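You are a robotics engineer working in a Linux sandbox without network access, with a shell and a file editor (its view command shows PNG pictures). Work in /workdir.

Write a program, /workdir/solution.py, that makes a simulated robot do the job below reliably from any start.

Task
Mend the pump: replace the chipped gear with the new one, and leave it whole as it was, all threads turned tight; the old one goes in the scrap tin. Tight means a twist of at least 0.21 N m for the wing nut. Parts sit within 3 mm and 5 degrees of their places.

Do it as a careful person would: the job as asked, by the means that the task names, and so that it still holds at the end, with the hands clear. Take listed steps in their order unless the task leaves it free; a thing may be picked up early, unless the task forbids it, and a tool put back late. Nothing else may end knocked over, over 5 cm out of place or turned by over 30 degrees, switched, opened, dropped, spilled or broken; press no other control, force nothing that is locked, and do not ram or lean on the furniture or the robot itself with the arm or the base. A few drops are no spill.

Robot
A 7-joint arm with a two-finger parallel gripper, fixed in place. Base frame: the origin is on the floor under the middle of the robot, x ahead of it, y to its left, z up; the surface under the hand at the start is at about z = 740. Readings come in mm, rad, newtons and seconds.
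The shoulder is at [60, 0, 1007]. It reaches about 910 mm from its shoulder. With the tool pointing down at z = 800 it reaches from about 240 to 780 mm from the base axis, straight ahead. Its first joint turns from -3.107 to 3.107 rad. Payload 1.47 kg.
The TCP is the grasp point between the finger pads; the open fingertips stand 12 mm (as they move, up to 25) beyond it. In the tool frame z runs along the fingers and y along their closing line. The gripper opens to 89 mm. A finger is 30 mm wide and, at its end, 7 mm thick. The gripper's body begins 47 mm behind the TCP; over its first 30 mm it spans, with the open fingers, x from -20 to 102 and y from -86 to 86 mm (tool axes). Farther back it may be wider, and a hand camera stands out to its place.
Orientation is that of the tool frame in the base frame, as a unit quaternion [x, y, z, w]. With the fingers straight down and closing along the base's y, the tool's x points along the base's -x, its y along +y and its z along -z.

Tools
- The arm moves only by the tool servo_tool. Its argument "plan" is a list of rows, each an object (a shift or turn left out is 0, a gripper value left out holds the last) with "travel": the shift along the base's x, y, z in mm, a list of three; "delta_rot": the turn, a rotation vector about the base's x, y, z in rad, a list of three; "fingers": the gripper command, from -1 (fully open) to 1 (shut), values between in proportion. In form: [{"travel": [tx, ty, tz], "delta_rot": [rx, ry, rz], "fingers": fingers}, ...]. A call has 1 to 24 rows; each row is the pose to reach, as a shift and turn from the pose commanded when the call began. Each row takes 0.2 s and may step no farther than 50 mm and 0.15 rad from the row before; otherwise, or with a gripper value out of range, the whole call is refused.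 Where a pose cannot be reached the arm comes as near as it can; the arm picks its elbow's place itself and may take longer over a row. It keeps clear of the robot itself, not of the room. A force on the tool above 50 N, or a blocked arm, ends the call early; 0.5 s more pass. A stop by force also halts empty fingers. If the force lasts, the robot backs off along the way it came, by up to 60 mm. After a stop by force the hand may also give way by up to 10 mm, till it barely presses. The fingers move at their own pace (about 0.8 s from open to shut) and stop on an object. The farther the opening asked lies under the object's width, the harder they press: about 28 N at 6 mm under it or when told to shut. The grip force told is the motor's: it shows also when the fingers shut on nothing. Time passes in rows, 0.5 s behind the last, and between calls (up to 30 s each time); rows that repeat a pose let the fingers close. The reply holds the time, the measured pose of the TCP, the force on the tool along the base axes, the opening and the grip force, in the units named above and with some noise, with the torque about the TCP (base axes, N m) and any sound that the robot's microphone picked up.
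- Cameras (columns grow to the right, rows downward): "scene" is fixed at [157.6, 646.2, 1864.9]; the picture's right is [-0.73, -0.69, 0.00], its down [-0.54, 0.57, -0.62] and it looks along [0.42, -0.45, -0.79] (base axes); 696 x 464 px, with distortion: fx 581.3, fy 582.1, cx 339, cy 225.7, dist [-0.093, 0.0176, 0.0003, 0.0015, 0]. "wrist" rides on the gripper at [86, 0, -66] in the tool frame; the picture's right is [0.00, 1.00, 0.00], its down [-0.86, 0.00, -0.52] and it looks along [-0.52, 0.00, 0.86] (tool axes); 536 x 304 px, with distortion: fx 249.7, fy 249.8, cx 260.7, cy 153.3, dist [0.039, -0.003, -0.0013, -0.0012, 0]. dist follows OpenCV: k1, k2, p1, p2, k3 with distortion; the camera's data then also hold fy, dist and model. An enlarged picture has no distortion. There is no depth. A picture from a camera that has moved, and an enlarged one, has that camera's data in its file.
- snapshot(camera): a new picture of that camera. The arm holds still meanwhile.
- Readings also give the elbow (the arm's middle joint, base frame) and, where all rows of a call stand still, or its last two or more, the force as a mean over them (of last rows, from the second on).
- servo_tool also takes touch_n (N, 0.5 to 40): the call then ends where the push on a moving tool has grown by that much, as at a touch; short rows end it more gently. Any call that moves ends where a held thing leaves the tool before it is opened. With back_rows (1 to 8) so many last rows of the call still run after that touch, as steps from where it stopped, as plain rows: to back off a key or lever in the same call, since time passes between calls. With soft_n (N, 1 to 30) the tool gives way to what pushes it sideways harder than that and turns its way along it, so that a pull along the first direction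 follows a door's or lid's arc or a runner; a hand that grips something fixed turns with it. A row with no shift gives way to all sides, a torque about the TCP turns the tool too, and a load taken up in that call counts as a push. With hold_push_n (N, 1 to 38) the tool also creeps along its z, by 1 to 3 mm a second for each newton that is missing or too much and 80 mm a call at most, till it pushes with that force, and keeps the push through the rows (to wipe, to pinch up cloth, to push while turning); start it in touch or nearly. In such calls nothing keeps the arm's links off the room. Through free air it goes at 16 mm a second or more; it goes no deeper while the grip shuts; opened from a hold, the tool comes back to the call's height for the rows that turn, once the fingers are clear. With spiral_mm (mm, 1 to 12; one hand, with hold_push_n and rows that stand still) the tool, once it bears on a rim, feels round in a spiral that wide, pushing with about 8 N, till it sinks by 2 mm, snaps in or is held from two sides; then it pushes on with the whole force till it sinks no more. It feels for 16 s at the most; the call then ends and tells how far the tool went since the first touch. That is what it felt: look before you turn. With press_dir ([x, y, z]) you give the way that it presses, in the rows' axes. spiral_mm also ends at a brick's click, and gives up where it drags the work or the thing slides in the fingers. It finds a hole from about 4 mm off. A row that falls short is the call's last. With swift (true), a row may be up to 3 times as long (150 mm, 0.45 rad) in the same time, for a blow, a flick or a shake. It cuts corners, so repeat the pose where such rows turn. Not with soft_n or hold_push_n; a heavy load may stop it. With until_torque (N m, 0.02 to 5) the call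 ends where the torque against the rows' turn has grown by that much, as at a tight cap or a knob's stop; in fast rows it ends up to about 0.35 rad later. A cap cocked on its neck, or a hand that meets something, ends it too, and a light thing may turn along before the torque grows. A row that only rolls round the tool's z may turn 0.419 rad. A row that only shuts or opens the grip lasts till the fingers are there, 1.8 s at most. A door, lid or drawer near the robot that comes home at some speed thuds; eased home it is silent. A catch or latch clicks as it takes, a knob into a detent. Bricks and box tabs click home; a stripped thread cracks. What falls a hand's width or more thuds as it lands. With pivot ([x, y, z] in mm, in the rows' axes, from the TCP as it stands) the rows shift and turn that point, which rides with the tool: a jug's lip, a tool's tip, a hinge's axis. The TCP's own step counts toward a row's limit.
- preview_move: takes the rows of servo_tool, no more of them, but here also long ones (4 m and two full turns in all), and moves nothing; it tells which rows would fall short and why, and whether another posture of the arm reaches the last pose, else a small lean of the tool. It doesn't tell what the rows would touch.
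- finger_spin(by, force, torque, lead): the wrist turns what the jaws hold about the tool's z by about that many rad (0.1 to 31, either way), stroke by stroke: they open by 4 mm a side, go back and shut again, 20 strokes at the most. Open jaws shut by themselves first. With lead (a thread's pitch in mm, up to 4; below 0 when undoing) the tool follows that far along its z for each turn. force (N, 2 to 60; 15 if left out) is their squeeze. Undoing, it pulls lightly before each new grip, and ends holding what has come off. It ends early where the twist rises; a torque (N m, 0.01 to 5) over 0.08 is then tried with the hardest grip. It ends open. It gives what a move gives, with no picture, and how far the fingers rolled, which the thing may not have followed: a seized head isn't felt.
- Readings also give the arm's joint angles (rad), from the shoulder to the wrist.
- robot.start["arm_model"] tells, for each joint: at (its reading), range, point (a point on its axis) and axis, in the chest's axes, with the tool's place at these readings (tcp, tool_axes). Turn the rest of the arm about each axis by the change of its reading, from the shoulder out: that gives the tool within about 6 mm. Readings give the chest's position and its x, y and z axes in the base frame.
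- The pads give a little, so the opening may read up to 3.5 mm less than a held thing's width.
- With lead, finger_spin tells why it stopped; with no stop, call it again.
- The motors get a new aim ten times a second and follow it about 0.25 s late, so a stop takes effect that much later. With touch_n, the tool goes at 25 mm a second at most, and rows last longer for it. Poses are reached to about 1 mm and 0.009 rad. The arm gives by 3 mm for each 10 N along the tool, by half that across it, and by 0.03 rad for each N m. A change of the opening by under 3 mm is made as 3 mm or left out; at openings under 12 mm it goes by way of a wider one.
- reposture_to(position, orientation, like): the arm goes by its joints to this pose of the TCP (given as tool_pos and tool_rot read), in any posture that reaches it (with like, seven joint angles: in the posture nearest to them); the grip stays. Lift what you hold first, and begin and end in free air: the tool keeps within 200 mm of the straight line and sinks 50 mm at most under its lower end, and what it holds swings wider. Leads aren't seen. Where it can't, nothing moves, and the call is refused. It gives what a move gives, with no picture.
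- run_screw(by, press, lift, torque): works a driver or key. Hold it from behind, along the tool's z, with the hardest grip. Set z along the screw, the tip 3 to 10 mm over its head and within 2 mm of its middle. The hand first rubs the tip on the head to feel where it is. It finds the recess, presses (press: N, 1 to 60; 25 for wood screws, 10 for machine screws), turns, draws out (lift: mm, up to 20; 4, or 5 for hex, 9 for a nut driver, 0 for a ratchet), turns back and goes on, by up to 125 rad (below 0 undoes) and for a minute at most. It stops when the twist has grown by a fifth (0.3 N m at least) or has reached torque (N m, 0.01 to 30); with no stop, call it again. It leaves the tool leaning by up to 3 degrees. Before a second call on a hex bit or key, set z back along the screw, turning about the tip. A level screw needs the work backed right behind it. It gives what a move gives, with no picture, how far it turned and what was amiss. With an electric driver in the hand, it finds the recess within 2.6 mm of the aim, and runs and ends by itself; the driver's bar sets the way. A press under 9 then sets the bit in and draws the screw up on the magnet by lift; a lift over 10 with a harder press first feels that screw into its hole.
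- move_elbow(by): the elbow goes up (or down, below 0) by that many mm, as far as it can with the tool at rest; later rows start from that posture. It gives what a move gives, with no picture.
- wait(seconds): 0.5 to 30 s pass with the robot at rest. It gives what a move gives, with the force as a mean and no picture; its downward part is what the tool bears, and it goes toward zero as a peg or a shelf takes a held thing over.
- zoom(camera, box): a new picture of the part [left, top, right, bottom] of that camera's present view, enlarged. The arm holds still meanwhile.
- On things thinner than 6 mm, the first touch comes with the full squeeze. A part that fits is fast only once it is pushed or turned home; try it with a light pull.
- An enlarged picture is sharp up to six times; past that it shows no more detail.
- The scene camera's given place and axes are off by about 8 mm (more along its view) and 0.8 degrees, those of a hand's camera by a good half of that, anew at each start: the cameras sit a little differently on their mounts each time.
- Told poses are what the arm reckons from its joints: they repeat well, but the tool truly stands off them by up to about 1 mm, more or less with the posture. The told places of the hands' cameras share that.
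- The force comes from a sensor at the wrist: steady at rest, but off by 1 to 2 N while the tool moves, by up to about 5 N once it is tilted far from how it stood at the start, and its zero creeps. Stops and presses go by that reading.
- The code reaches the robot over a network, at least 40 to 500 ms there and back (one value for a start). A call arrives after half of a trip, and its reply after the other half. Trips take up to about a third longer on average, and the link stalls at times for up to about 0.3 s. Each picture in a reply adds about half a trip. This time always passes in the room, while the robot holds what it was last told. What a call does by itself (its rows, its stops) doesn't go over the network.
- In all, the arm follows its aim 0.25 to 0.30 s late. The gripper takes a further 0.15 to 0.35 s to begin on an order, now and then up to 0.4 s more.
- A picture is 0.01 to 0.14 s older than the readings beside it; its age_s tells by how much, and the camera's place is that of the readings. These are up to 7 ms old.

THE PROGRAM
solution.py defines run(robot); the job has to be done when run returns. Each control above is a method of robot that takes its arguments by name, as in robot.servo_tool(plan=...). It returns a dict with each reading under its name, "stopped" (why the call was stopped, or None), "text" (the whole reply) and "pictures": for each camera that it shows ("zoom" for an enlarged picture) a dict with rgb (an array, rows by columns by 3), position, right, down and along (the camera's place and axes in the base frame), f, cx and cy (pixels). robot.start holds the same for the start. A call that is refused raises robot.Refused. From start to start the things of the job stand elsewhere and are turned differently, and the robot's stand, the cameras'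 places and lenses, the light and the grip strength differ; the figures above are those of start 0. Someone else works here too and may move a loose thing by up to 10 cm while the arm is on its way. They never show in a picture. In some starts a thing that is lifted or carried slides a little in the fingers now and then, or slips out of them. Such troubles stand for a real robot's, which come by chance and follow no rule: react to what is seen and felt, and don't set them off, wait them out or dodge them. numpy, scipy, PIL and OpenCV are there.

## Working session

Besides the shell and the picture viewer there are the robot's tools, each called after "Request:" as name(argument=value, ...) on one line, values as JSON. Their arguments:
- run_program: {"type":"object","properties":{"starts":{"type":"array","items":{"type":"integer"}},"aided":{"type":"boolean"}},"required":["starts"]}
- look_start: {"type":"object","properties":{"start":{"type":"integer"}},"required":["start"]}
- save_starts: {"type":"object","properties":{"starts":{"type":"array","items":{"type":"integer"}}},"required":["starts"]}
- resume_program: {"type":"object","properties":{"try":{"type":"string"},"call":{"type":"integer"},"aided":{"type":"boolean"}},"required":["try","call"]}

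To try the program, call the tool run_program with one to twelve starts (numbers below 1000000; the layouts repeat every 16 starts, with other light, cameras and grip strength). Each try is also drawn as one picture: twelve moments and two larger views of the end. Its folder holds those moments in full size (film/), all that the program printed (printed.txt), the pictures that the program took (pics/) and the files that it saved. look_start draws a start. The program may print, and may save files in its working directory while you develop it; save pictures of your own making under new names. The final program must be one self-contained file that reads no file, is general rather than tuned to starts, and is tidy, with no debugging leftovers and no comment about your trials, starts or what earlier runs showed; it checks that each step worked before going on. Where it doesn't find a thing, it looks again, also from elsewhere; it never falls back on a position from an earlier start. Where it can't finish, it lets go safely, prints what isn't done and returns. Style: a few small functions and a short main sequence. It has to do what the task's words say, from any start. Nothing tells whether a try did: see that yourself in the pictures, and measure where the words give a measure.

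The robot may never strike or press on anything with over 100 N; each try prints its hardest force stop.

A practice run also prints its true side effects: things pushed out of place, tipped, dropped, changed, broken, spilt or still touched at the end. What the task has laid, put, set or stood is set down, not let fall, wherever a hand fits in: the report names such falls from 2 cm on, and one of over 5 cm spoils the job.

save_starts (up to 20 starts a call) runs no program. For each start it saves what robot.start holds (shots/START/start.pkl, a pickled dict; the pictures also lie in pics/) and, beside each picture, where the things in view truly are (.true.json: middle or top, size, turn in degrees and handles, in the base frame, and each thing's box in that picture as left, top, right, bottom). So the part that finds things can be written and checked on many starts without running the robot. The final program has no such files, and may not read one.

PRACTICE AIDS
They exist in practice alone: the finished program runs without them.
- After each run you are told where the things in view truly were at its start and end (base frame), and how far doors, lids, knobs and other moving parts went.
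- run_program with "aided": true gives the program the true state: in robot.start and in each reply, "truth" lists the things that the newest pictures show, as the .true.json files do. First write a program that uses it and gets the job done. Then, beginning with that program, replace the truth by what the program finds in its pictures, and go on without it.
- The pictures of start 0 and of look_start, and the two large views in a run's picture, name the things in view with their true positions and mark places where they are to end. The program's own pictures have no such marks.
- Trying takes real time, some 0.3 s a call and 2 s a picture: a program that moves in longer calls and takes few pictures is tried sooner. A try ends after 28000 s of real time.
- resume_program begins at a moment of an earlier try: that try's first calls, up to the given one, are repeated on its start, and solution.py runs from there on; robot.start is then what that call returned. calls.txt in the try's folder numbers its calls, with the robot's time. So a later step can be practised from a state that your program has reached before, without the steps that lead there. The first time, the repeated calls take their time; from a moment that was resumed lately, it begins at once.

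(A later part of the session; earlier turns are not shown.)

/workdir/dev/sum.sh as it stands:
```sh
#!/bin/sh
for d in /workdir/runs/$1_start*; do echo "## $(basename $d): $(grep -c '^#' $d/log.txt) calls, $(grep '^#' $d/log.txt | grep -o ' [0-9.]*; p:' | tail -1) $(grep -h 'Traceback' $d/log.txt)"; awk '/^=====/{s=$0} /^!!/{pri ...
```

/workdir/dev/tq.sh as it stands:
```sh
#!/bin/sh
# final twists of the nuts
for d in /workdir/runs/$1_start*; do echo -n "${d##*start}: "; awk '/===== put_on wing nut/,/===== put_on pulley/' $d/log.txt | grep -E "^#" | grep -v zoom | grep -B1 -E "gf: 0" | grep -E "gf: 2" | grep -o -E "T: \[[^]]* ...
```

```bash
cd /workdir; dev/tq.sh 034; dev/sum.sh 034 | grep -v "pop \]"; grep -n -B16 -A14 "fingers missed" runs/034_start163/log.txt | cut -c1-220; echo; awk '/===== put_on shaft cap/,/===== free_hand/' runs/034_start166/log.txt | cut -c1-230
```

```text
156: 0.42 0.32 
157: 0.36 0.37 
158: 0.45 0.37 
159: 0.38 0.36 
160: 0.32 0.34 
161: 0.37 0.36 
162: 0.42 0.34 
163: 0.32 0.32 
164: 0.37 0.4 
165: 0.45 0.35 
166: 0.37 0.32 
167: 0.41 0.41 
## 034_start156: 469 calls,  976.4; p: 
658 free_hand !! The pump is mended.
## 034_start157: 503 calls,  1173.7; p: 
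401 put_on cover !! Setback: the cover slipped out of the fingers.
624 put_on pulley !! Setback: the pulley has moved.
724 free_hand !! The pump is mended.
## 034_start158: 493 calls,  1195.5; p: 
286 take_off cover !! Setback: the cover has moved.
685 free_hand !! The pump is mended.
## 034_start159: 481 calls,  1107.5; p: 
697 free_hand !! The pump is mended.
## 034_start160: 467 calls,  1017.6; p: 
668 free_hand !! The pump is mended.
## 034_start161: 492 calls,  1029.0; p: 
523 put_on wing nut !! Setback: the wing nut has moved.
698 free_hand !! The pump is mended.
## 034_start162: 470 calls,  1042.6; p: 
637 free_hand !! The pump is mended.
## 034_start163: 481 calls,  1047.8; p: 
480 put_on wing nut !! Setback: the fingers missed the wing nut.
645 free_hand !! The pump is mended.
## 034_start164: 609 calls,  1234.9; p: 
96 take_off shaft cap !! Setback: the shaft cap slipped out of the fingers.
125 take_off shaft cap !! Setback: the shaft cap has moved.
163 take_off shaft cap !! Setback: the shaft cap slipped out of the fingers.
551 put_on cover !! Setback: the cover slipped out of the fingers.
587 put_on cover !! Setback: the cover slipped out of the fingers.
918 free_hand !! The pump is mended.
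## 034_start165: 484 calls,  1024.4; p: 
286 take_off cover !! Setback: the cover has moved.
686 free_hand !! The pump is mended.
## 034_start166: 642 calls,  1298.6; p: 
293 take_off cover !! Setback: the cover has moved.
458 put_on wing nut !! Setback: the wing nut slipped out of the fingers.
652 put_on pulley !! Setback: the pulley slipped out of the fingers.
728 put_on pulley !! Setback: the pulley has moved.
749 put_on pulley !! Setback: the pulley has moved.
865 put_on shaft cap !! Setback: the shaft cap doesn't sit right.
944 free_hand !! The pump is mended.
## 034_start167: 480 calls,  1058.0; p: 
694 free_hand !! The pump is mended.
464-#351   789.4; p: [534.2, 164.9, 953.1]; F: [-0.5, 0.4, 0.4]; T: [-0.08, -0.07, 0.0]; gap: 88.4; gf: 0.0 yaw -449 lean 0 j 0.2 0.1 0.2 1.9 -0.0 1.1 -1.2
465-#352   792.5; p: [582.9, 182.0, 906.7]; F: [-0.3, 0.3, -0.1]; T: [-0.07, -0.04, 0.0]; gap: 88.4; gf: 0.0 yaw -1 lean 0 j 0.1 0.3 0.3 1.8 -0.1 1.0 -2.7
466-#353 zoom d067
467-    REFINE1f 0.50 pump at [582.9 181.8 783.7] yaw 88.7 tilt 0.0
468-    PUMP pump at [582.9 181.8 783.7] yaw 88.7 tilt 0.0 [-2.1  2.4  1.2] gear 18.0
469-#354   796.2; p: [383.5, 53.0, 898.6]; F: [-0.3, 0.5, 0.3]; T: [-0.08, -0.04, 0.0]; gap: 88.4; gf: 0.0 yaw -91 lean 0 j -0.0 -0.4 0.2 2.6 0.1 0.9 -1.5
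470-#355 zoom d068
471-    REFINE1f 0.69 wing nut at [382.5  54.2 749. ] yaw 90.5 tilt 0.0
472-    GRIP proper w 3.2 tip [-0.  0. 12.] line [-0. -1.  0.] lean 0 0.0s
473-#356   799.5; p: [381.9, 54.2, 845.5]; F: [-0.5, 0.3, 0.1]; T: [-0.06, -0.07, 0.0]; gap: 18.7; gf: 0.0 yaw -90 lean 0 j -0.0 -0.3 0.2 2.7 0.1 0.7 -1.5
474-#357   800.5; p: [382.5, 54.5, 810.4]; F: [-0.4, 0.2, -0.3]; T: [-0.04, -0.05, 0.0]; gap: 18.7; gf: 0.1 yaw -90 lean 0 j -0.0 -0.2 0.2 2.7 0.1 0.6 -1.5
475-#358 zoom d069
476-    REFINE2f 0.68 wing nut at [382.7  53.6 749. ] yaw 90.7 tilt 0.0
477-#359   801.7; p: [383.0, 53.7, 799.8]; F: [-0.7, 0.3, -0.1]; T: [-0.07, -0.08, 0.0]; gap: 18.7; gf: 0.0 yaw -89 lean 0 j -0.0 -0.1 0.2 2.7 0.1 0.5 -1.5
478-#360  {'touch_n': 5} 803.6; p: [382.4, 54.0, 775.8]; F: [-0.5, 0.1, 0.3]; T: [-0.03, -0.06, 0.0]; gap: 18.7; gf: 0.0 yaw -89 lean 0 j -0.1 -0.0 0.2 2.8 0.0 0.4 -1.4
479-#361   804.9; p: [382.4, 54.0, 775.9]; F: [-0.4, 0.2, 0.4]; T: [-0.04, -0.05, 0.0]; gap: 0.0; gf: 23.2 yaw -89 lean 0 j -0.1 -0.0 0.2 2.8 0.0 0.4 -1.4
480:!! Setback: the fingers missed the wing nut.
481-#362   806.7; p: [382.4, 53.7, 816.3]; F: [-0.3, 0.2, 0.2]; T: [-0.04, -0.03, -0.01]; gap: 16.0; gf: 0.1 yaw -89 lean 0 j -0.0 -0.2 0.2 2.7 0.1 0.6 -1.5
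482-#363   810.5; p: [583.1, 182.1, 907.0]; F: [-0.4, 0.3, 0.2]; T: [-0.07, -0.06, -0.01]; gap: 88.7; gf: 0.0 yaw -53 lean 0 j 0.1 0.3 0.3 1.8 -0.1 1.0 -1.8
483-#364 zoom d070
484-    REFINE1f 0.48 pump at [582.6 181.9 783.7] yaw 88.7 tilt 0.0
485-    PUMP pump at [582.6 181.9 783.7] yaw 88.7 tilt 0.0 [-2.1  2.4  1.2] gear 18.0
486-#365   814.1; p: [382.7, 53.6, 898.8]; F: [-0.3, 0.0, 0.3]; T: [0.0, -0.03, 0.0]; gap: 88.7; gf: 0.1 yaw -143 lean 0 j -0.0 -0.4 0.2 2.6 0.1 0.9 -0.6
487-#366 zoom d071
488-    REFINE1f 0.02 wing nut at [382.6  54.3 749. ] yaw 93.2 tilt 0.0
489-    RECOG 0.00 wing nut [383.  54. 740.] [(0.08, 117), (0.06, 0), (0.05, 179), (0.05, 117)] 1.0s 
490-#367   819.7; p: [313.8, 62.9, 1008.2]; F: [-0.5, 0.2, 0.1]; T: [-0.04, -0.07, 0.0]; gap: 88.7; gf: 0.1 yaw -8 lean 0 j 0.5 -0.8 -0.2 2.6 -0.1 1.4 -2.6
491-#368 zoom d072
492-#369 zoom d073
493-    RECOG 0.58 wing nut [387.  46. 748.] [(0.58, 0), (0.58, 0), (0.57, 0), (0.12, 42)] 0.8s wing nut at [351.9   3.6 749.8] yaw 82.2 tilt 0.0
494-#370   825.3; p: [352.0, 3.9, 899.9]; F: [-0.3, 0.3, 0.5]; T: [-0.07, -0.04, 0.0]; gap: 88.7; gf: 0.0 yaw -143 lean 0 j -0.1 -0.5 0.1 2.7 0.1 1.0 -0.7

===== put_on shaft cap
#565   1178.9; p: [685.3, 234.9, 928.9]; F: [0.8, -0.3, 0.0]; T: [0.06, 0.16, -0.01]; gap: 88.8; gf: 0.2 yaw -447 lean 0 j 0.2 0.8 0.2 1.1 -0.1 1.3 -1.2
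#566   1181.9; p: [685.6, 229.5, 906.5]; F: [0.6, 0.0, 0.0]; T: [0.01, 0.14, -0.01]; gap: 88.8; gf: 0.0 yaw 0 lean 0 j 0.1 0.8 0.4 1.1 -0.3 1.3 -2.6
#567 zoom d139
    REFINE1f 0.50 pump at [685.2 229.4 783.8] yaw 89.9 tilt 0.0
    PUMP pump at [685.2 229.4 783.8] yaw 89.9 tilt 0.0 [-0.7  0.6  6.4] gear -18.0
#568   1185.3; p: [504.5, 278.1, 897.3]; F: [0.6, 0.0, 0.0]; T: [0.01, 0.13, -0.01]; gap: 88.8; gf: 0.1 yaw -90 lean 0 j 0.3 0.3 0.3 1.9 -0.1 1.0 -0.9
#569 zoom d140
    REFINE1f 0.85 shaft cap at [505.1 278.7 747.7] yaw 89.5 tilt 0.0
    GRIP proper w 21.6 tip [0. 0. 2.] line [-0. -1.  0.] lean 0 0.1s
#570   1188.2; p: [505.1, 278.6, 836.3]; F: [0.9, -0.1, 0.0]; T: [0.01, 0.17, -0.01]; gap: 37.6; gf: 0.0 yaw -90 lean 0 j 0.3 0.4 0.3 2.0 -0.1 0.8 -0.9
#571   1189.0; p: [505.2, 278.5, 801.8]; F: [0.4, -0.1, -0.7]; T: [0.01, 0.12, 0.0]; gap: 37.6; gf: 0.0 yaw -90 lean 0 j 0.3 0.4 0.3 2.0 -0.2 0.7 -0.9
#572 zoom d141
    REFINE2f 0.66 shaft cap at [505.  278.4 747.7] yaw 89.5 tilt 0.0
#573   1190.5; p: [505.0, 278.6, 791.6]; F: [0.6, 0.2, -0.1]; T: [-0.03, 0.13, 0.0]; gap: 37.6; gf: 0.0 yaw -90 lean 0 j 0.3 0.4 0.3 2.0 -0.2 0.7 -0.9
#574  {'touch_n': 5} 1192.3; p: [505.4, 278.6, 767.1]; F: [0.7, 0.1, 0.0]; T: [-0.01, 0.14, 0.0]; gap: 37.6; gf: 0.0 yaw -90 lean 0 j 0.3 0.5 0.2 2.0 -0.2 0.6 -0.9
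#575   1193.7; p: [505.4, 278.7, 767.3]; F: [0.8, 0.1, 0.2]; T: [-0.01, 0.14, 0.0]; gap: 21.6; gf: 28.2 yaw -90 lean 0 j 0.3 0.5 0.2 2.0 -0.2 0.6 -0.9
#576  {'touch_n': 30} 1194.7; p: [505.1, 278.8, 775.6]; F: [0.6, 0.0, -0.1]; T: [0.0, 0.13, -0.01]; gap: 21.6; gf: 28.3 yaw -90 lean 0 j 0.3 0.5 0.2 2.0 -0.2 0.7 -0.9
#577   1195.5; p: [504.8, 277.9, 800.3]; F: [0.3, 0.6, -0.2]; T: [-0.1, 0.09, 0.01]; gap: 21.6; gf: 27.7 yaw -90 lean 0 j 0.3 0.4 0.3 2.0 -0.2 0.7 -0.9
#578 zoom d142
    INHAND [-0.6  0.6 27.6] pitch 0.0 shaft cap at [505.4 277.3 780.7] yaw 90.7 tilt 0.2
#579   1198.2; p: [684.6, 248.0, 894.2]; F: [0.8, 0.1, 0.1]; T: [-0.01, 0.16, 0.0]; gap: 21.6; gf: 28.1 yaw -91 lean 0 j 0.3 0.8 0.2 1.1 -0.2 1.3 -1.1
#580 zoom d143
    INHAND [-0.8  0.2 24.7] pitch 0.0 shaft cap at [684.8 247.3 877.5] yaw 89.4 tilt 0.4
#581   1199.1; p: [685.5, 248.8, 887.2]; F: [0.9, 0.6, 0.6]; T: [-0.06, 0.18, -0.01]; gap: 21.6; gf: 28.2 yaw -91 lean 0 j 0.3 0.8 0.2 1.1 -0.2 1.2 -1.1
#582  {'touch_n': 4} 1200.8; p: [685.3, 247.8, 874.5]; F: [0.4, -0.6, 0.7]; T: [-0.02, 0.16, -0.01]; gap: 21.6; gf: 28.1; stopped in row 6: touch; online yaw -91 lean 0 j 0.2 0.8 0.2 1.1 -0.2 1.2 -1.1
#583  {'touch_n': 4} 1201.9; p: [685.7, 248.1, 875.0]; F: [0.8, -0.2, 0.6]; T: [-0.01, 0.15, -0.01]; gap: 21.6; gf: 28.0; stopped in row 3: touch; online yaw -91 lean 0 j 0.2 0.8 0.2 1.1 -0.2 1.2 -1.1
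#584  {'touch_n': 10} 1203.6; p: [684.9, 247.2, 867.7]; F: [1.9, -0.8, -8.0]; T: [0.02, -0.01, 0.01]; gap: 21.6; gf: 27.6; heard: snap; stopped in row 6: touch; online yaw -91 lean 0 j 0.2 0.8 0.2 1.1 -0.2 1.2 -1.1
#585  {'touch_n': 15} 1205.6; p: [685.2, 247.4, 867.6]; F: [-6.0, -5.5, 4.7]; T: [-0.17, 0.4, 0.0]; gap: 21.6; gf: 28.6 yaw -91 lean 0 j 0.2 0.8 0.2 1.1 -0.2 1.2 -1.1
    OFF 13.9 [ 0.1 -0.8 13.9]
#586  {'touch_n': 20} 1207.6; p: [685.4, 247.4, 867.6]; F: [-13.1, -7.9, 22.3]; T: [-0.31, 0.77, -0.01]; gap: 21.6; gf: 27.9 yaw -91 lean 0 j 0.2 0.8 0.2 1.1 -0.2 1.2 -1.1
    OFF 27.9 [ 0.3 -0.8 27.9]
#587   1208.6; p: [685.4, 247.4, 867.6]; F: [-11.7, -7.3, 19.8]; T: [-0.29, 0.73, -0.01]; gap: 21.6; gf: 27.7 yaw -91 lean 0 j 0.2 0.8 0.2 1.1 -0.2 1.2 -1.1
    OFF 24.9 [ 0.3 -0.8 24.9]
#588   1209.4; p: [685.6, 247.6, 867.5]; F: [-13.1, -7.9, 22.4]; T: [-0.3, 0.77, 0.0]; gap: 21.6; gf: 28.2 yaw -91 lean 0 j 0.2 0.8 0.2 1.1 -0.2 1.2 -1.1
    OFF 27.8 [ 0.5 -0.6 27.8]
#589  {'touch_n': 12} 1211.1; p: [686.7, 247.9, 869.8]; F: [-3.9, -3.7, 0.6]; T: [-0.1, 0.25, 0.0]; gap: 21.6; gf: 28.1; heard: pop; stopped in row 4: touch; online yaw -91 lean 0 j 0.2 0.8 0.2 1.1 -0.2 1.2 -1.1
#590   1213.4; p: [685.2, 248.6, 902.0]; F: [0.9, 0.3, -0.5]; T: [-0.04, 0.17, 0.01]; gap: 37.6; gf: 0.0 yaw -91 lean 0 j 0.3 0.8 0.2 1.1 -0.2 1.3 -1.1
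    OFF 26.3 [ 0.1  0.4 26.3]
#591   1217.9; p: [685.1, 229.2, 937.8]; F: [0.8, 0.1, 0.0]; T: [-0.02, 0.17, 0.0]; gap: 88.8; gf: 0.1 yaw -0 lean 0 j 0.1 0.8 0.5 1.0 -0.3 1.4 -2.6
    OFF 27.3 [-0.1 -0.2 27.2]
#592 zoom d144
    REFINE1f 0.49 pump at [685.6 229.5 783.8] yaw 90.0 tilt 0.0
    PUMP pump at [685.6 229.5 783.8] yaw 90.0 tilt 0.0 [-0.7  0.6  6.4] gear -18.0
#593   1221.3; p: [680.6, 245.3, 1027.6]; F: [0.7, 0.2, -0.2]; T: [-0.03, 0.15, 0.0]; gap: 88.8; gf: 0.1 yaw -90 lean 0 j 0.3 0.9 0.2 0.5 -0.2 1.7 -1.1
    OFF 26.8 [-0.3 -0.4 26.8]
#594 zoom d145
    REFINE1f 0.37 shaft cap at [686.5 246.5 850.8] yaw 90.0 tilt 0.0
    RECOG 0.73 shaft cap [686. 248. 843.] [(0.73, 170), (0.48, 5), (0.33, 94), (0.28, 89)] 0.3s shaft cap at [687.1 248.2 855.4] yaw -149.1 tilt 170.7
    REFINE1 0.58 shaft cap at [687.4 248.4 857.5] yaw 123.3 tilt 11.9
!! Setback: the shaft cap doesn't sit right.
#595   1223.1; p: [674.9, 243.3, 1041.8]; F: [0.6, 0.1, 0.2]; T: [-0.01, 0.12, 0.01]; gap: 88.8; gf: 0.0; out of reach, approached as far as the arm can: row 3 (row 3: the arm is stretched; short by 6.0 mm and 0.0 rad) yaw -90 lea
#596   1225.2; p: [685.5, 229.8, 907.5]; F: [0.8, 0.1, 0.0]; T: [-0.02, 0.15, 0.0]; gap: 88.8; gf: 0.0 yaw -52 lean 0 j 0.1 0.8 0.4 1.1 -0.3 1.3 -1.8
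#597 zoom d146
    REFINE1f 0.45 pump at [685.5 229.6 783.8] yaw 90.0 tilt 0.0
    RECOG 0.44 pump [686. 230. 752.] [(0.44, 0), (0.31, 0), (0.07, 0), (0.07, 0)] 0.4s pump at [685.3 229.7 784.6] yaw 90.0 tilt 0.0
    PUMP pump at [685.5 229.6 783.8] yaw 90.0 tilt 0.0 [-0.7  0.6  6.4] gear -18.0
#598   1229.0; p: [678.1, 244.2, 1007.5]; F: [0.8, 0.2, -0.1]; T: [-0.02, 0.15, -0.01]; gap: 88.8; gf: 0.0 yaw -141 lean 0 j 0.3 0.8 0.1 0.8 -0.1 1.6 -0.3
#599 zoom d147
    REFINE1 0.89 shaft cap at [686.7 246.6 852.2] yaw 123.0 tilt 10.2
    RECOG 0.90 shaft cap [687. 248. 848.] [(0.9, 9), (0.7, 169), (0.28, 94), (0.26, 94)] 0.2s shaft cap at [686.7 246.6 852.1] yaw 2.5 tilt 9.9
    REFINE1 0.70 shaft cap at [687.3 247.2 854.5] yaw 70.2 tilt 168.9
    GRIP proper w 21.6 tip [-0. -8.  6.] line [-1.  0.  0.] lean 9 0.0s
#600   1232.5; p: [689.4, 236.4, 943.2]; F: [0.9, 0.0, 0.2]; T: [-0.01, 0.18, 0.02]; gap: 37.6; gf: 0.0 yaw -148 lean 9 j 0.2 0.7 0.2 1.2 0.0 1.2 -0.2
#601   1234.0; p: [691.0, 241.6, 909.6]; F: [0.9, 0.1, 0.1]; T: [-0.02, 0.18, 0.02]; gap: 37.6; gf: 0.1 yaw -148 lean 9 j 0.2 0.7 0.2 1.2 0.0 1.1 -0.2
    OFF 1.5 [0.3 0.  1.5]
#602 zoom d148
    REFINE2 0.82 shaft cap at [687.  247.1 853.1] yaw 125.2 tilt 9.7
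    RECOG 0.63 shaft cap [687. 247. 842.] [(0.63, 174), (0.53, 5), (0.35, 94), (0.31, 91)] 0.3s shaft cap at [685.5 246.5 850.2] yaw 64.0 tilt 174.5
    REFINE1 0.73 shaft cap at [688.  247.5 854.3] yaw 65.5 tilt 166.2
#603   1236.2; p: [691.1, 243.4, 899.4]; F: [1.0, 0.1, 0.1]; T: [-0.01, 0.19, 0.02]; gap: 37.6; gf: 0.1 yaw -146 lean 10 j 0.2 0.7 0.2 1.2 0.0 1.1 -0.3
#604  {'touch_n': 5} 1238.0; p: [691.7, 247.3, 875.2]; F: [0.9, 0.1, 0.1]; T: [-0.02, 0.18, 0.02]; gap: 37.6; gf: 0.1 yaw -146 lean 10 j 0.2 0.8 0.2 1.3 0.0 1.0 -0.3
#605   1239.4; p: [691.5, 247.4, 875.2]; F: [0.5, 0.3, 0.4]; T: [-0.02, 0.2, 0.02]; gap: 21.6; gf: 28.1 yaw -146 lean 10 j 0.2 0.8 0.2 1.3 0.0 1.0 -0.3
#606  {'touch_n': 30} 1240.4; p: [691.8, 247.1, 884.3]; F: [0.8, 0.0, 0.1]; T: [-0.02, 0.17, 0.01]; gap: 21.6; gf: 28.2 yaw -146 lean 10 j 0.2 0.7 0.2 1.3 0.0 1.1 -0.3
#607   1241.3; p: [691.4, 247.8, 909.1]; F: [0.6, -0.2, 0.7]; T: [0.01, 0.12, 0.01]; gap: 21.6; gf: 28.1 yaw -146 lean 10 j 0.2 0.7 0.2 1.2 0.0 1.1 -0.3
#608 zoom d149
    INHAND [-9.1  0.6 29.3] pitch 14.7 shaft cap at [686.6 247.1 886.9] yaw 125.3 tilt 9.8
    SPOT [505. 258. 748.] 0.0s
#609   1245.1; p: [505.7, 258.4, 824.1]; F: [0.4, 0.3, 0.4]; T: [-0.05, 0.12, -0.01]; gap: 21.6; gf: 28.0 yaw -210 lean 15 j 0.6 0.3 -0.0 2.2 -0.4 0.6 1.4
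#610   1245.9; p: [506.0, 257.6, 797.3]; F: [0.5, 0.1, 0.2]; T: [-0.01, 0.12, -0.01]; gap: 21.6; gf: 28.1 yaw -210 lean 15 j 0.6 0.4 -0.1 2.2 -0.4 0.6 1.4
#611  {'touch_n': 3} 1248.7; p: [506.2, 258.1, 770.0]; F: [0.3, 0.1, 0.6]; T: [-0.02, 0.11, -0.01]; gap: 21.6; gf: 28.3; stopped in row 11: touch; online yaw -210 lean 15 j 0.6 0.4 -0.1 2.2 -0.4 0.5 1.5
#612   1250.9; p: [498.3, 262.3, 805.2]; F: [0.5, 0.4, 0.1]; T: [-0.05, 0.11, -0.03]; gap: 37.6; gf: 0.1 yaw -210 lean 15 j 0.6 0.3 -0.0 2.2 -0.4 0.6 1.5
#613   1255.3; p: [504.2, 258.3, 897.2]; F: [0.4, 0.2, -0.1]; T: [-0.03, 0.1, 0.0]; gap: 88.8; gf: 0.1 yaw -142 lean 0 j 0.4 0.2 0.1 2.0 -0.0 0.9 -0.1
#614 zoom d150
    REFINE1 0.86 shaft cap at [505.7 257.4 746.3] yaw 61.3 tilt 0.0
    RECOG 0.86 shaft cap [505. 258. 739.] [(0.86, 0), (0.66, 177), (0.33, 87), (0.2, 99)] 0.3s shaft cap at [505.7 257.4 746.2] yaw 2.1 tilt 0.0
    REFINE1 0.62 shaft cap at [504.9 256.7 742.4] yaw -155.7 tilt 171.7
    GRIP proper w 21.6 tip [-0.  0.  2.] line [-1.  0.  0.] lean 0 0.0s
#615   1259.9; p: [505.4, 257.5, 835.0]; F: [0.3, 0.2, 0.0]; T: [-0.03, 0.08, 0.0]; gap: 37.2; gf: 0.1 yaw -208 lean 0 j 0.5 0.3 0.0 2.0 -0.0 0.8 1.0
#616   1260.7; p: [506.5, 257.5, 800.7]; F: [0.7, 0.5, 0.1]; T: [-0.08, 0.13, -0.01]; gap: 37.2; gf: 0.2 yaw -208 lean 0 j 0.5 0.4 0.0 2.1 -0.0 0.7 1.0
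#617 zoom d151
    REFINE2 0.72 shaft cap at [505.5 257.6 748. ] yaw 58.2 tilt 0.0
    RECOG 0.74 shaft cap [506. 257. 738.] [(0.74, 0), (0.66, 176), (0.43, 97), (0.42, 89)] 0.3s shaft cap at [504.8 258.  746.9] yaw 2.4 tilt 0.0
    REFINE1 0.62 shaft cap at [504.7 258.  745.9] yaw 63.1 tilt 171.5
#618   1262.2; p: [506.1, 257.0, 792.1]; F: [0.4, 0.0, 0.0]; T: [0.0, 0.1, 0.0]; gap: 37.2; gf: 0.0 yaw -212 lean 0 j 0.5 0.4 0.0 2.1 -0.0 0.7 1.1
#619  {'touch_n': 5} 1264.0; p: [506.2, 257.7, 767.6]; F: [0.5, 0.2, -0.1]; T: [-0.03, 0.11, -0.01]; gap: 37.2; gf: 0.2 yaw -212 lean 0 j 0.5 0.5 0.0 2.1 -0.0 0.6 1.1
#620   1265.4; p: [506.2, 257.7, 767.8]; F: [0.6, 0.1, -0.1]; T: [-0.02, 0.12, -0.01]; gap: 21.6; gf: 28.0 yaw -212 lean 0 j 0.5 0.5 0.0 2.1 -0.0 0.6 1.1
#621  {'touch_n': 30} 1266.3; p: [505.9, 257.4, 775.7]; F: [0.4, 0.2, -0.2]; T: [-0.03, 0.1, 0.0]; gap: 21.6; gf: 27.3 yaw -212 lean 0 j 0.5 0.4 0.0 2.1 -0.0 0.6 1.1
#622   1267.1; p: [505.8, 257.4, 801.0]; F: [0.6, 0.0, -0.4]; T: [0.0, 0.13, 0.0]; gap: 21.6; gf: 27.6 yaw -212 lean 0 j 0.5 0.4 0.0 2.1 -0.0 0.7 1.1
#623 zoom d152
    INHAND [-1.2 -0.1 27.8] pitch 0.0 shaft cap at [504.9 258.2 781.2] yaw 58.6 tilt 0.2
#624   1272.9; p: [676.5, 249.0, 894.8]; F: [0.2, 0.0, -0.2]; T: [0.0, 0.06, 0.0]; gap: 21.6; gf: 27.8 yaw -45 lean 0 j 0.1 0.8 0.4 1.1 -0.3 1.3 -1.8
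#625   1273.8; p: [684.5, 248.4, 894.8]; F: [0.4, 0.0, 0.2]; T: [-0.01, 0.1, 0.0]; gap: 21.6; gf: 27.4 yaw -36 lean 0 j 0.1 0.8 0.4 1.1 -0.3 1.3 -2.0
#626 zoom d153
    INHAND [-1.8  0.1 28.7] pitch 0.0 shaft cap at [686.1 247.4 874.1] yaw -126.4 tilt 0.1
#627   1274.8; p: [683.9, 248.7, 891.2]; F: [0.7, 0.0, -0.2]; T: [-0.01, 0.13, 0.0]; gap: 21.6; gf: 27.7 yaw -36 lean 0 j 0.1 0.8 0.4 1.1 -0.3 1.3 -2.0
#628  {'touch_n': 4} 1276.9; p: [684.6, 248.7, 871.7]; F: [0.7, -0.4, 0.8]; T: [0.0, 0.17, 0.0]; gap: 21.6; gf: 27.8; stopped in row 7: touch; online yaw -36 lean 0 j 0.1 0.9 0.4 1.1 -0.3 1.2 -2.0
#629  {'touch_n': 4} 1278.0; p: [684.8, 248.7, 871.7]; F: [0.2, -0.4, 0.8]; T: [-0.01, 0.12, 0.0]; gap: 21.6; gf: 27.7; stopped in row 2: touch; online yaw -36 lean 0 j 0.1 0.9 0.4 1.1 -0.3 1.2 -2.0
#630  {'touch_n': 10} 1279.8; p: [684.7, 248.3, 870.5]; F: [0.6, 0.0, -1.2]; T: [-0.04, 0.12, 0.0]; gap: 21.6; gf: 27.6; heard: snap; stopped in row 6: touch; online yaw -36 lean 0 j 0.1 0.8 0.4 1.1 -0.3 1.2 -2.0
#631  {'touch_n': 15} 1281.9; p: [684.8, 248.3, 870.5]; F: [0.0, -0.3, 0.2]; T: [-0.05, 0.12, 0.0]; gap: 21.6; gf: 28.3; stopped in row 7: touch; online yaw -36 lean 0 j 0.1 0.8 0.4 1.1 -0.3 1.2 -2.0
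#632  {'touch_n': 20} 1284.2; p: [685.0, 248.4, 870.6]; F: [-0.2, -0.3, 0.6]; T: [-0.04, 0.11, 0.0]; gap: 21.6; gf: 27.8; stopped in row 7: touch; online yaw -36 lean 0 j 0.1 0.8 0.4 1.1 -0.3 1.2 -2.0
#633   1285.2; p: [684.6, 248.4, 870.7]; F: [2.0, -0.9, -4.0]; T: [0.0, 0.01, 0.0]; gap: 21.6; gf: 27.9 yaw -36 lean 0 j 0.1 0.8 0.4 1.1 -0.3 1.2 -2.0
    OFF 2.9 [ 0.7 -0.2 -2.8]
#634   1286.0; p: [684.8, 248.3, 870.5]; F: [1.2, -1.4, -0.2]; T: [-0.07, 0.08, 0.0]; gap: 21.6; gf: 27.7 yaw -36 lean 0 j 0.1 0.8 0.4 1.1 -0.3 1.2 -2.0
#635  {'touch_n': 12} 1287.4; p: [684.8, 248.4, 870.5]; F: [-2.4, -3.7, 10.0]; T: [-0.15, 0.21, 0.01]; gap: 21.6; gf: 28.5 yaw -36 lean 0 j 0.1 0.8 0.4 1.1 -0.3 1.2 -2.0
    OFF 8.1 [ 0.9 -0.2  8. ]
#636   1289.8; p: [684.2, 248.7, 897.6]; F: [0.6, 0.5, 0.2]; T: [-0.07, 0.13, 0.0]; gap: 38.0; gf: 0.1 yaw -36 lean 0 j 0.1 0.8 0.4 1.1 -0.3 1.3 -2.0
#637   1292.1; p: [686.1, 229.3, 909.5]; F: [0.4, 0.1, -0.1]; T: [-0.02, 0.1, 0.0]; gap: 88.4; gf: 0.1 yaw -52 lean 0 j 0.1 0.8 0.4 1.1 -0.3 1.3 -1.8
#638 zoom d154
    REFINE1f 0.46 pump at [685.1 229.5 783.8] yaw 90.0 tilt 0.0
    RECOG 0.46 pump [686. 230. 752.] [(0.46, 0), (0.46, 0), (0.24, 0), (0.09, 0)] 0.4s pump at [685.  229.6 784.3] yaw 90.1 tilt 0.0
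    PUMP pump at [685.1 229.5 783.8] yaw 90.0 tilt 0.0 [-0.7  0.6  6.4] gear -18.0
#639   1295.9; p: [680.5, 245.8, 1000.8]; F: [0.5, 0.0, -0.1]; T: [0.0, 0.11, -0.01]; gap: 88.4; gf: 0.0 yaw -142 lean 0 j 0.3 0.8 0.1 0.8 -0.1 1.6 -0.3
#640 zoom d155
    REFINE1f 0.84 shaft cap at [685.6 247.3 850.8] yaw 90.0 tilt 0.0
===== free_hand
```

```bash
cd /workdir; for f in runs/03[0134]_start*/log.txt; do echo -n "${f:5:12} "; awk '/===== put_on shaft cap/,/===== free_hand/' $f | grep -E "touch_n': (10|15|20|12)\}" | awk '{match($0,/touch_n.: [0-9]+/); t=substr($0,RSTART+10,RLENGTH-10); match($0,/p: \[[^]]*\]/); p=substr($0,RSTART,RLENGTH); n=split(p,a,", "); z=a[3]; sub(/]/,"",z); match($0,/F: \[[^]]*\]/); p=substr($0,RSTART,RLENGTH); split(p,a,", "); fz=a[3]; sub(/]/,"",fz); h=""; if (match($0,/heard: [a-z, ]*/)) h=substr($0,RSTART+7,RLENGTH-7); s=($0 ~ /stopped/)?"":"NOSTOP"; printf "[%s z%s F%s %s %s] ", t,z,fz,h,s}'; echo; done; echo; grep -h "OFF" runs/03[0134]_start*/log.txt | awk '$2>6' | wc -l;  grep -c -E "OFF (1[0-9]|2[0-9]|[3-9][0-9])\." runs/03[01234]_start*/log.txt | grep -v ":0"
```

```text
030_start118 [10 z870.7 F3.0  ] [15 z869.6 F2.4 snap ] [20 z869.6 F19.5  NOSTOP] [12 z868.6 F27.8  NOSTOP] 
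030_start122 [10 z872.3 F2.1  ] [15 z871.1 F1.9 snap ] [20 z871.1 F1.8  ] [12 z871.1 F0.8  ] 
030_start123 [10 z870.6 F0.9  ] [15 z869.5 F0.5 snap ] [20 z869.5 F0.3  ] [12 z869.5 F0.3  ] 
030_start124 [10 z871.5 F6.3  NOSTOP] [15 z871.1 F-1.1  ] [20 z870.9 F17.3  NOSTOP] [12 z867.3 F21.6  NOSTOP] 
030_start125 [10 z869.5 F2.8  NOSTOP] [15 z869.4 F-3.5  ] [20 z869.3 F11.8  NOSTOP] [12 z869.3 F20.9  NOSTOP] 
030_start126 [10 z869.3 F-0.7 snap ] [15 z869.3 F0.4  ] [20 z869.3 F1.0  ] [12 z869.3 F0.2  ] 
030_start127 [10 z867.8 F1.3  ] [15 z867.7 F1.6  ] [20 z867.8 F1.5  ] [10 z871.8 F0.7 snap ] [15 z871.8 F0.9  ] [20 z871.7 F1.2  ] [12 z871.7 F0.0  ] 
030_start128 [10 z870.0 F0.4 snap ] [15 z870.0 F0.6  ] [20 z870.0 F0.7  ] [12 z869.9 F0.5  ] 
030_start129 [10 z869.6 F-10.6 snap ] [15 z869.3 F4.1  NOSTOP] [20 z869.2 F-4.3  ] [12 z869.2 F-6.1  ] 
030_start130 [10 z870.7 F0.7 snap ] [15 z870.8 F0.5  ] [20 z870.9 F0.8  ] [12 z870.9 F0.2  ] 
030_start131 [10 z877.5 F0.8  ] [15 z869.6 F9.8 snap yaw  NOSTOP] [20 z868.0 F0.7  ] [12 z868.0 F-0.2  ] 
030_start132 [10 z870.3 F-0.1  ] [15 z870.3 F0.7  ] [20 z870.2 F1.0  ] [12 z870.5 F0.6  ] 
031_start133 [10 z871.3 F1.2  ] [15 z870.1 F0.4 snap ] [20 z870.1 F0.0  ] [12 z870.1 F0.2  ] 
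031_start134 [10 z869.3 F-0.7 snap ] [15 z869.3 F0.2  ] [20 z869.3 F17.3  NOSTOP] [12 z869.5 F2.3  ] 
031_start135 [10 z869.9 F-1.0 snap ] [15 z869.9 F0.3  ] [20 z869.8 F17.6  NOSTOP] [12 z869.5 F2.7  ] 
031_start136 [10 z871.1 F-1.8 snap ] [15 z871.1 F-0.7  ] [20 z871.2 F-0.5  ] [12 z871.1 F11.5  NOSTOP] 
031_start137 [10 z870.9 F-0.8 snap ] [15 z870.9 F0.3  ] [20 z870.8 F0.5  ] [12 z870.8 F-0.1  ] 
031_start138 [10 z870.5 F-1.6 snap ] [15 z870.5 F-0.5  ] [20 z870.2 F-0.1  ] [12 z870.5 F-0.3  ] 
031_start139 [10 z870.4 F1.9 snap ] [15 z870.5 F1.5  ] [20 z870.4 F1.7  ] [12 z870.4 F1.4  ] 
031_start140 [10 z871.1 F3.4  NOSTOP] [15 z871.0 F-4.4  ] [20 z871.0 F12.1  NOSTOP] [12 z871.0 F-3.7  ] 
031_start141 
031_start142 [10 z869.9 F-0.5 snap ] [15 z870.1 F-0.6  ] [20 z870.1 F-0.1  ] [12 z870.1 F-0.1  ] 
031_start143 [10 z870.0 F0.1 snap ] [15 z870.1 F-0.1  ] [20 z870.0 F-0.1  ] [12 z870.0 F-0.6  ] 
031_start144 [10 z872.1 F-11.7 snap ] [15 z872.0 F7.1  NOSTOP] [20 z871.1 F-4.9  ] [12 z871.1 F-3.7  ] 
033_start141 [10 z870.9 F-1.7 snap ] [15 z871.0 F-0.9  ] [20 z870.9 F17.0  NOSTOP] [12 z870.2 F25.5  NOSTOP] 
033_start145 [10 z870.7 F-1.1 snap ] [15 z870.7 F0.1  ] [20 z870.6 F0.2  ] [12 z870.6 F10.4  NOSTOP] 
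033_start146 [10 z870.5 F-0.3 snap ] [15 z870.5 F0.0  ] [20 z870.4 F0.3  ] [12 z870.4 F0.0  ] 
033_start147 [10 z870.6 F-0.3 snap ] [15 z870.6 F0.6  ] [20 z870.6 F1.0  ] [12 z870.6 F0.6  ] 
033_start148 [10 z870.4 F-0.1 snap ] [15 z870.4 F1.4  ] [20 z870.4 F1.4  ] [12 z870.4 F0.9  ] 
033_start149 [10 z870.4 F-0.2 snap ] [15 z870.4 F0.8  ] [20 z870.3 F1.0  ] [12 z870.3 F0.5  ] 
033_start150 [10 z870.3 F-1.0 snap ] [15 z870.2 F-1.1  ] [20 z870.2 F0.2  ] [12 z870.2 F9.5  NOSTOP] 
033_start151 [10 z870.8 F0.5  ] [15 z869.7 F-0.1 snap ] [20 z869.7 F-0.1  ] [12 z869.7 F10.3  NOSTOP] 
033_start152 [10 z869.0 F-1.7 snap ] [15 z869.0 F-1.1  ] [20 z868.9 F17.3  NOSTOP] [12 z867.4 F1.7  ] 
033_start153 [10 z870.6 F-0.7 snap ] [15 z870.6 F0.6  ] [20 z870.5 F0.8  ] [12 z870.5 F0.5  ] 
033_start154 [10 z869.7 F0.0 snap ] [15 z869.7 F0.7  ] [20 z869.7 F1.0  ] [12 z869.7 F0.5  ] 
033_start155 [10 z871.6 F0.6  ] [15 z870.4 F-0.1 snap ] [20 z870.5 F-0.1  ] [12 z870.5 F-0.5  ] 
034_start156 [10 z870.6 F0.2 snap ] [15 z870.5 F0.2  ] [20 z870.5 F0.7  ] [12 z870.9 F10.1  NOSTOP] 
034_start157 [10 z867.5 F-0.9 snap ] [15 z867.5 F-0.2  ] [20 z867.4 F16.9  NOSTOP] [12 z867.4 F27.0  NOSTOP] 
034_start158 [10 z870.8 F0.3 snap ] [15 z870.8 F1.1  ] [20 z870.7 F1.1  ] [12 z870.7 F0.5  ] 
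034_start159 [10 z870.2 F-0.8 snap ] [15 z869.9 F-0.2  ] [20 z869.9 F0.3  ] [12 z869.9 F-0.1  ] 
034_start160 [10 z878.2 F1.6  ] [15 z870.1 F1.1 snap ] [20 z870.1 F0.6  ] [12 z870.1 F0.7  ] 
034_start161 [10 z870.1 F0.9 snap ] [15 z870.1 F0.5  ] [20 z870.1 F0.3  ] [12 z870.3 F0.0  ] 
034_start162 [10 z869.9 F-0.9 snap ] [15 z869.9 F-0.1  ] [20 z869.9 F0.1  ] [12 z869.9 F-0.4  ] 
034_start163 [10 z871.0 F-0.6 snap ] [15 z871.0 F0.4  ] [20 z871.0 F0.7  ] [12 z871.0 F-0.2  ] 
034_start164 [10 z871.4 F0.4 snap ] [15 z871.4 F1.0  ] [20 z871.4 F1.2  ] [12 z871.4 F0.7  ] 
034_start165 [10 z870.1 F-0.6 snap ] [15 z870.0 F0.3  ] [20 z870.0 F0.2  ] [12 z869.9 F0.5  ] 
034_start166 [10 z867.7 F-8.0 snap ] [15 z867.6 F4.7  NOSTOP] [20 z867.6 F22.3  NOSTOP] [12 z869.8 F0.6 pop ] [10 z870.5 F-1.2 snap ] [15 z870.5 F0.2  ] [20 z870.6 F0.6  ] [12 z870.5 F10.0  NOSTOP] 
034_start167 [10 z870.1 F2.8  NOSTOP] [15 z870.0 F-4.6  ] [20 z870.0 F14.1  NOSTOP] [12 z869.9 F-1.4  ] 

100
runs/030_start118/log.txt:4
runs/030_start124/log.txt:10
runs/030_start125/log.txt:10
runs/030_start129/log.txt:8
runs/031_start134/log.txt:8
runs/031_start135/log.txt:8
runs/031_start140/log.txt:7
runs/031_start144/log.txt:8
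runs/033_start141/log.txt:4
runs/033_start152/log.txt:8
runs/034_start157/log.txt:4
runs/034_start166/log.txt:7
runs/034_start167/log.txt:7
```

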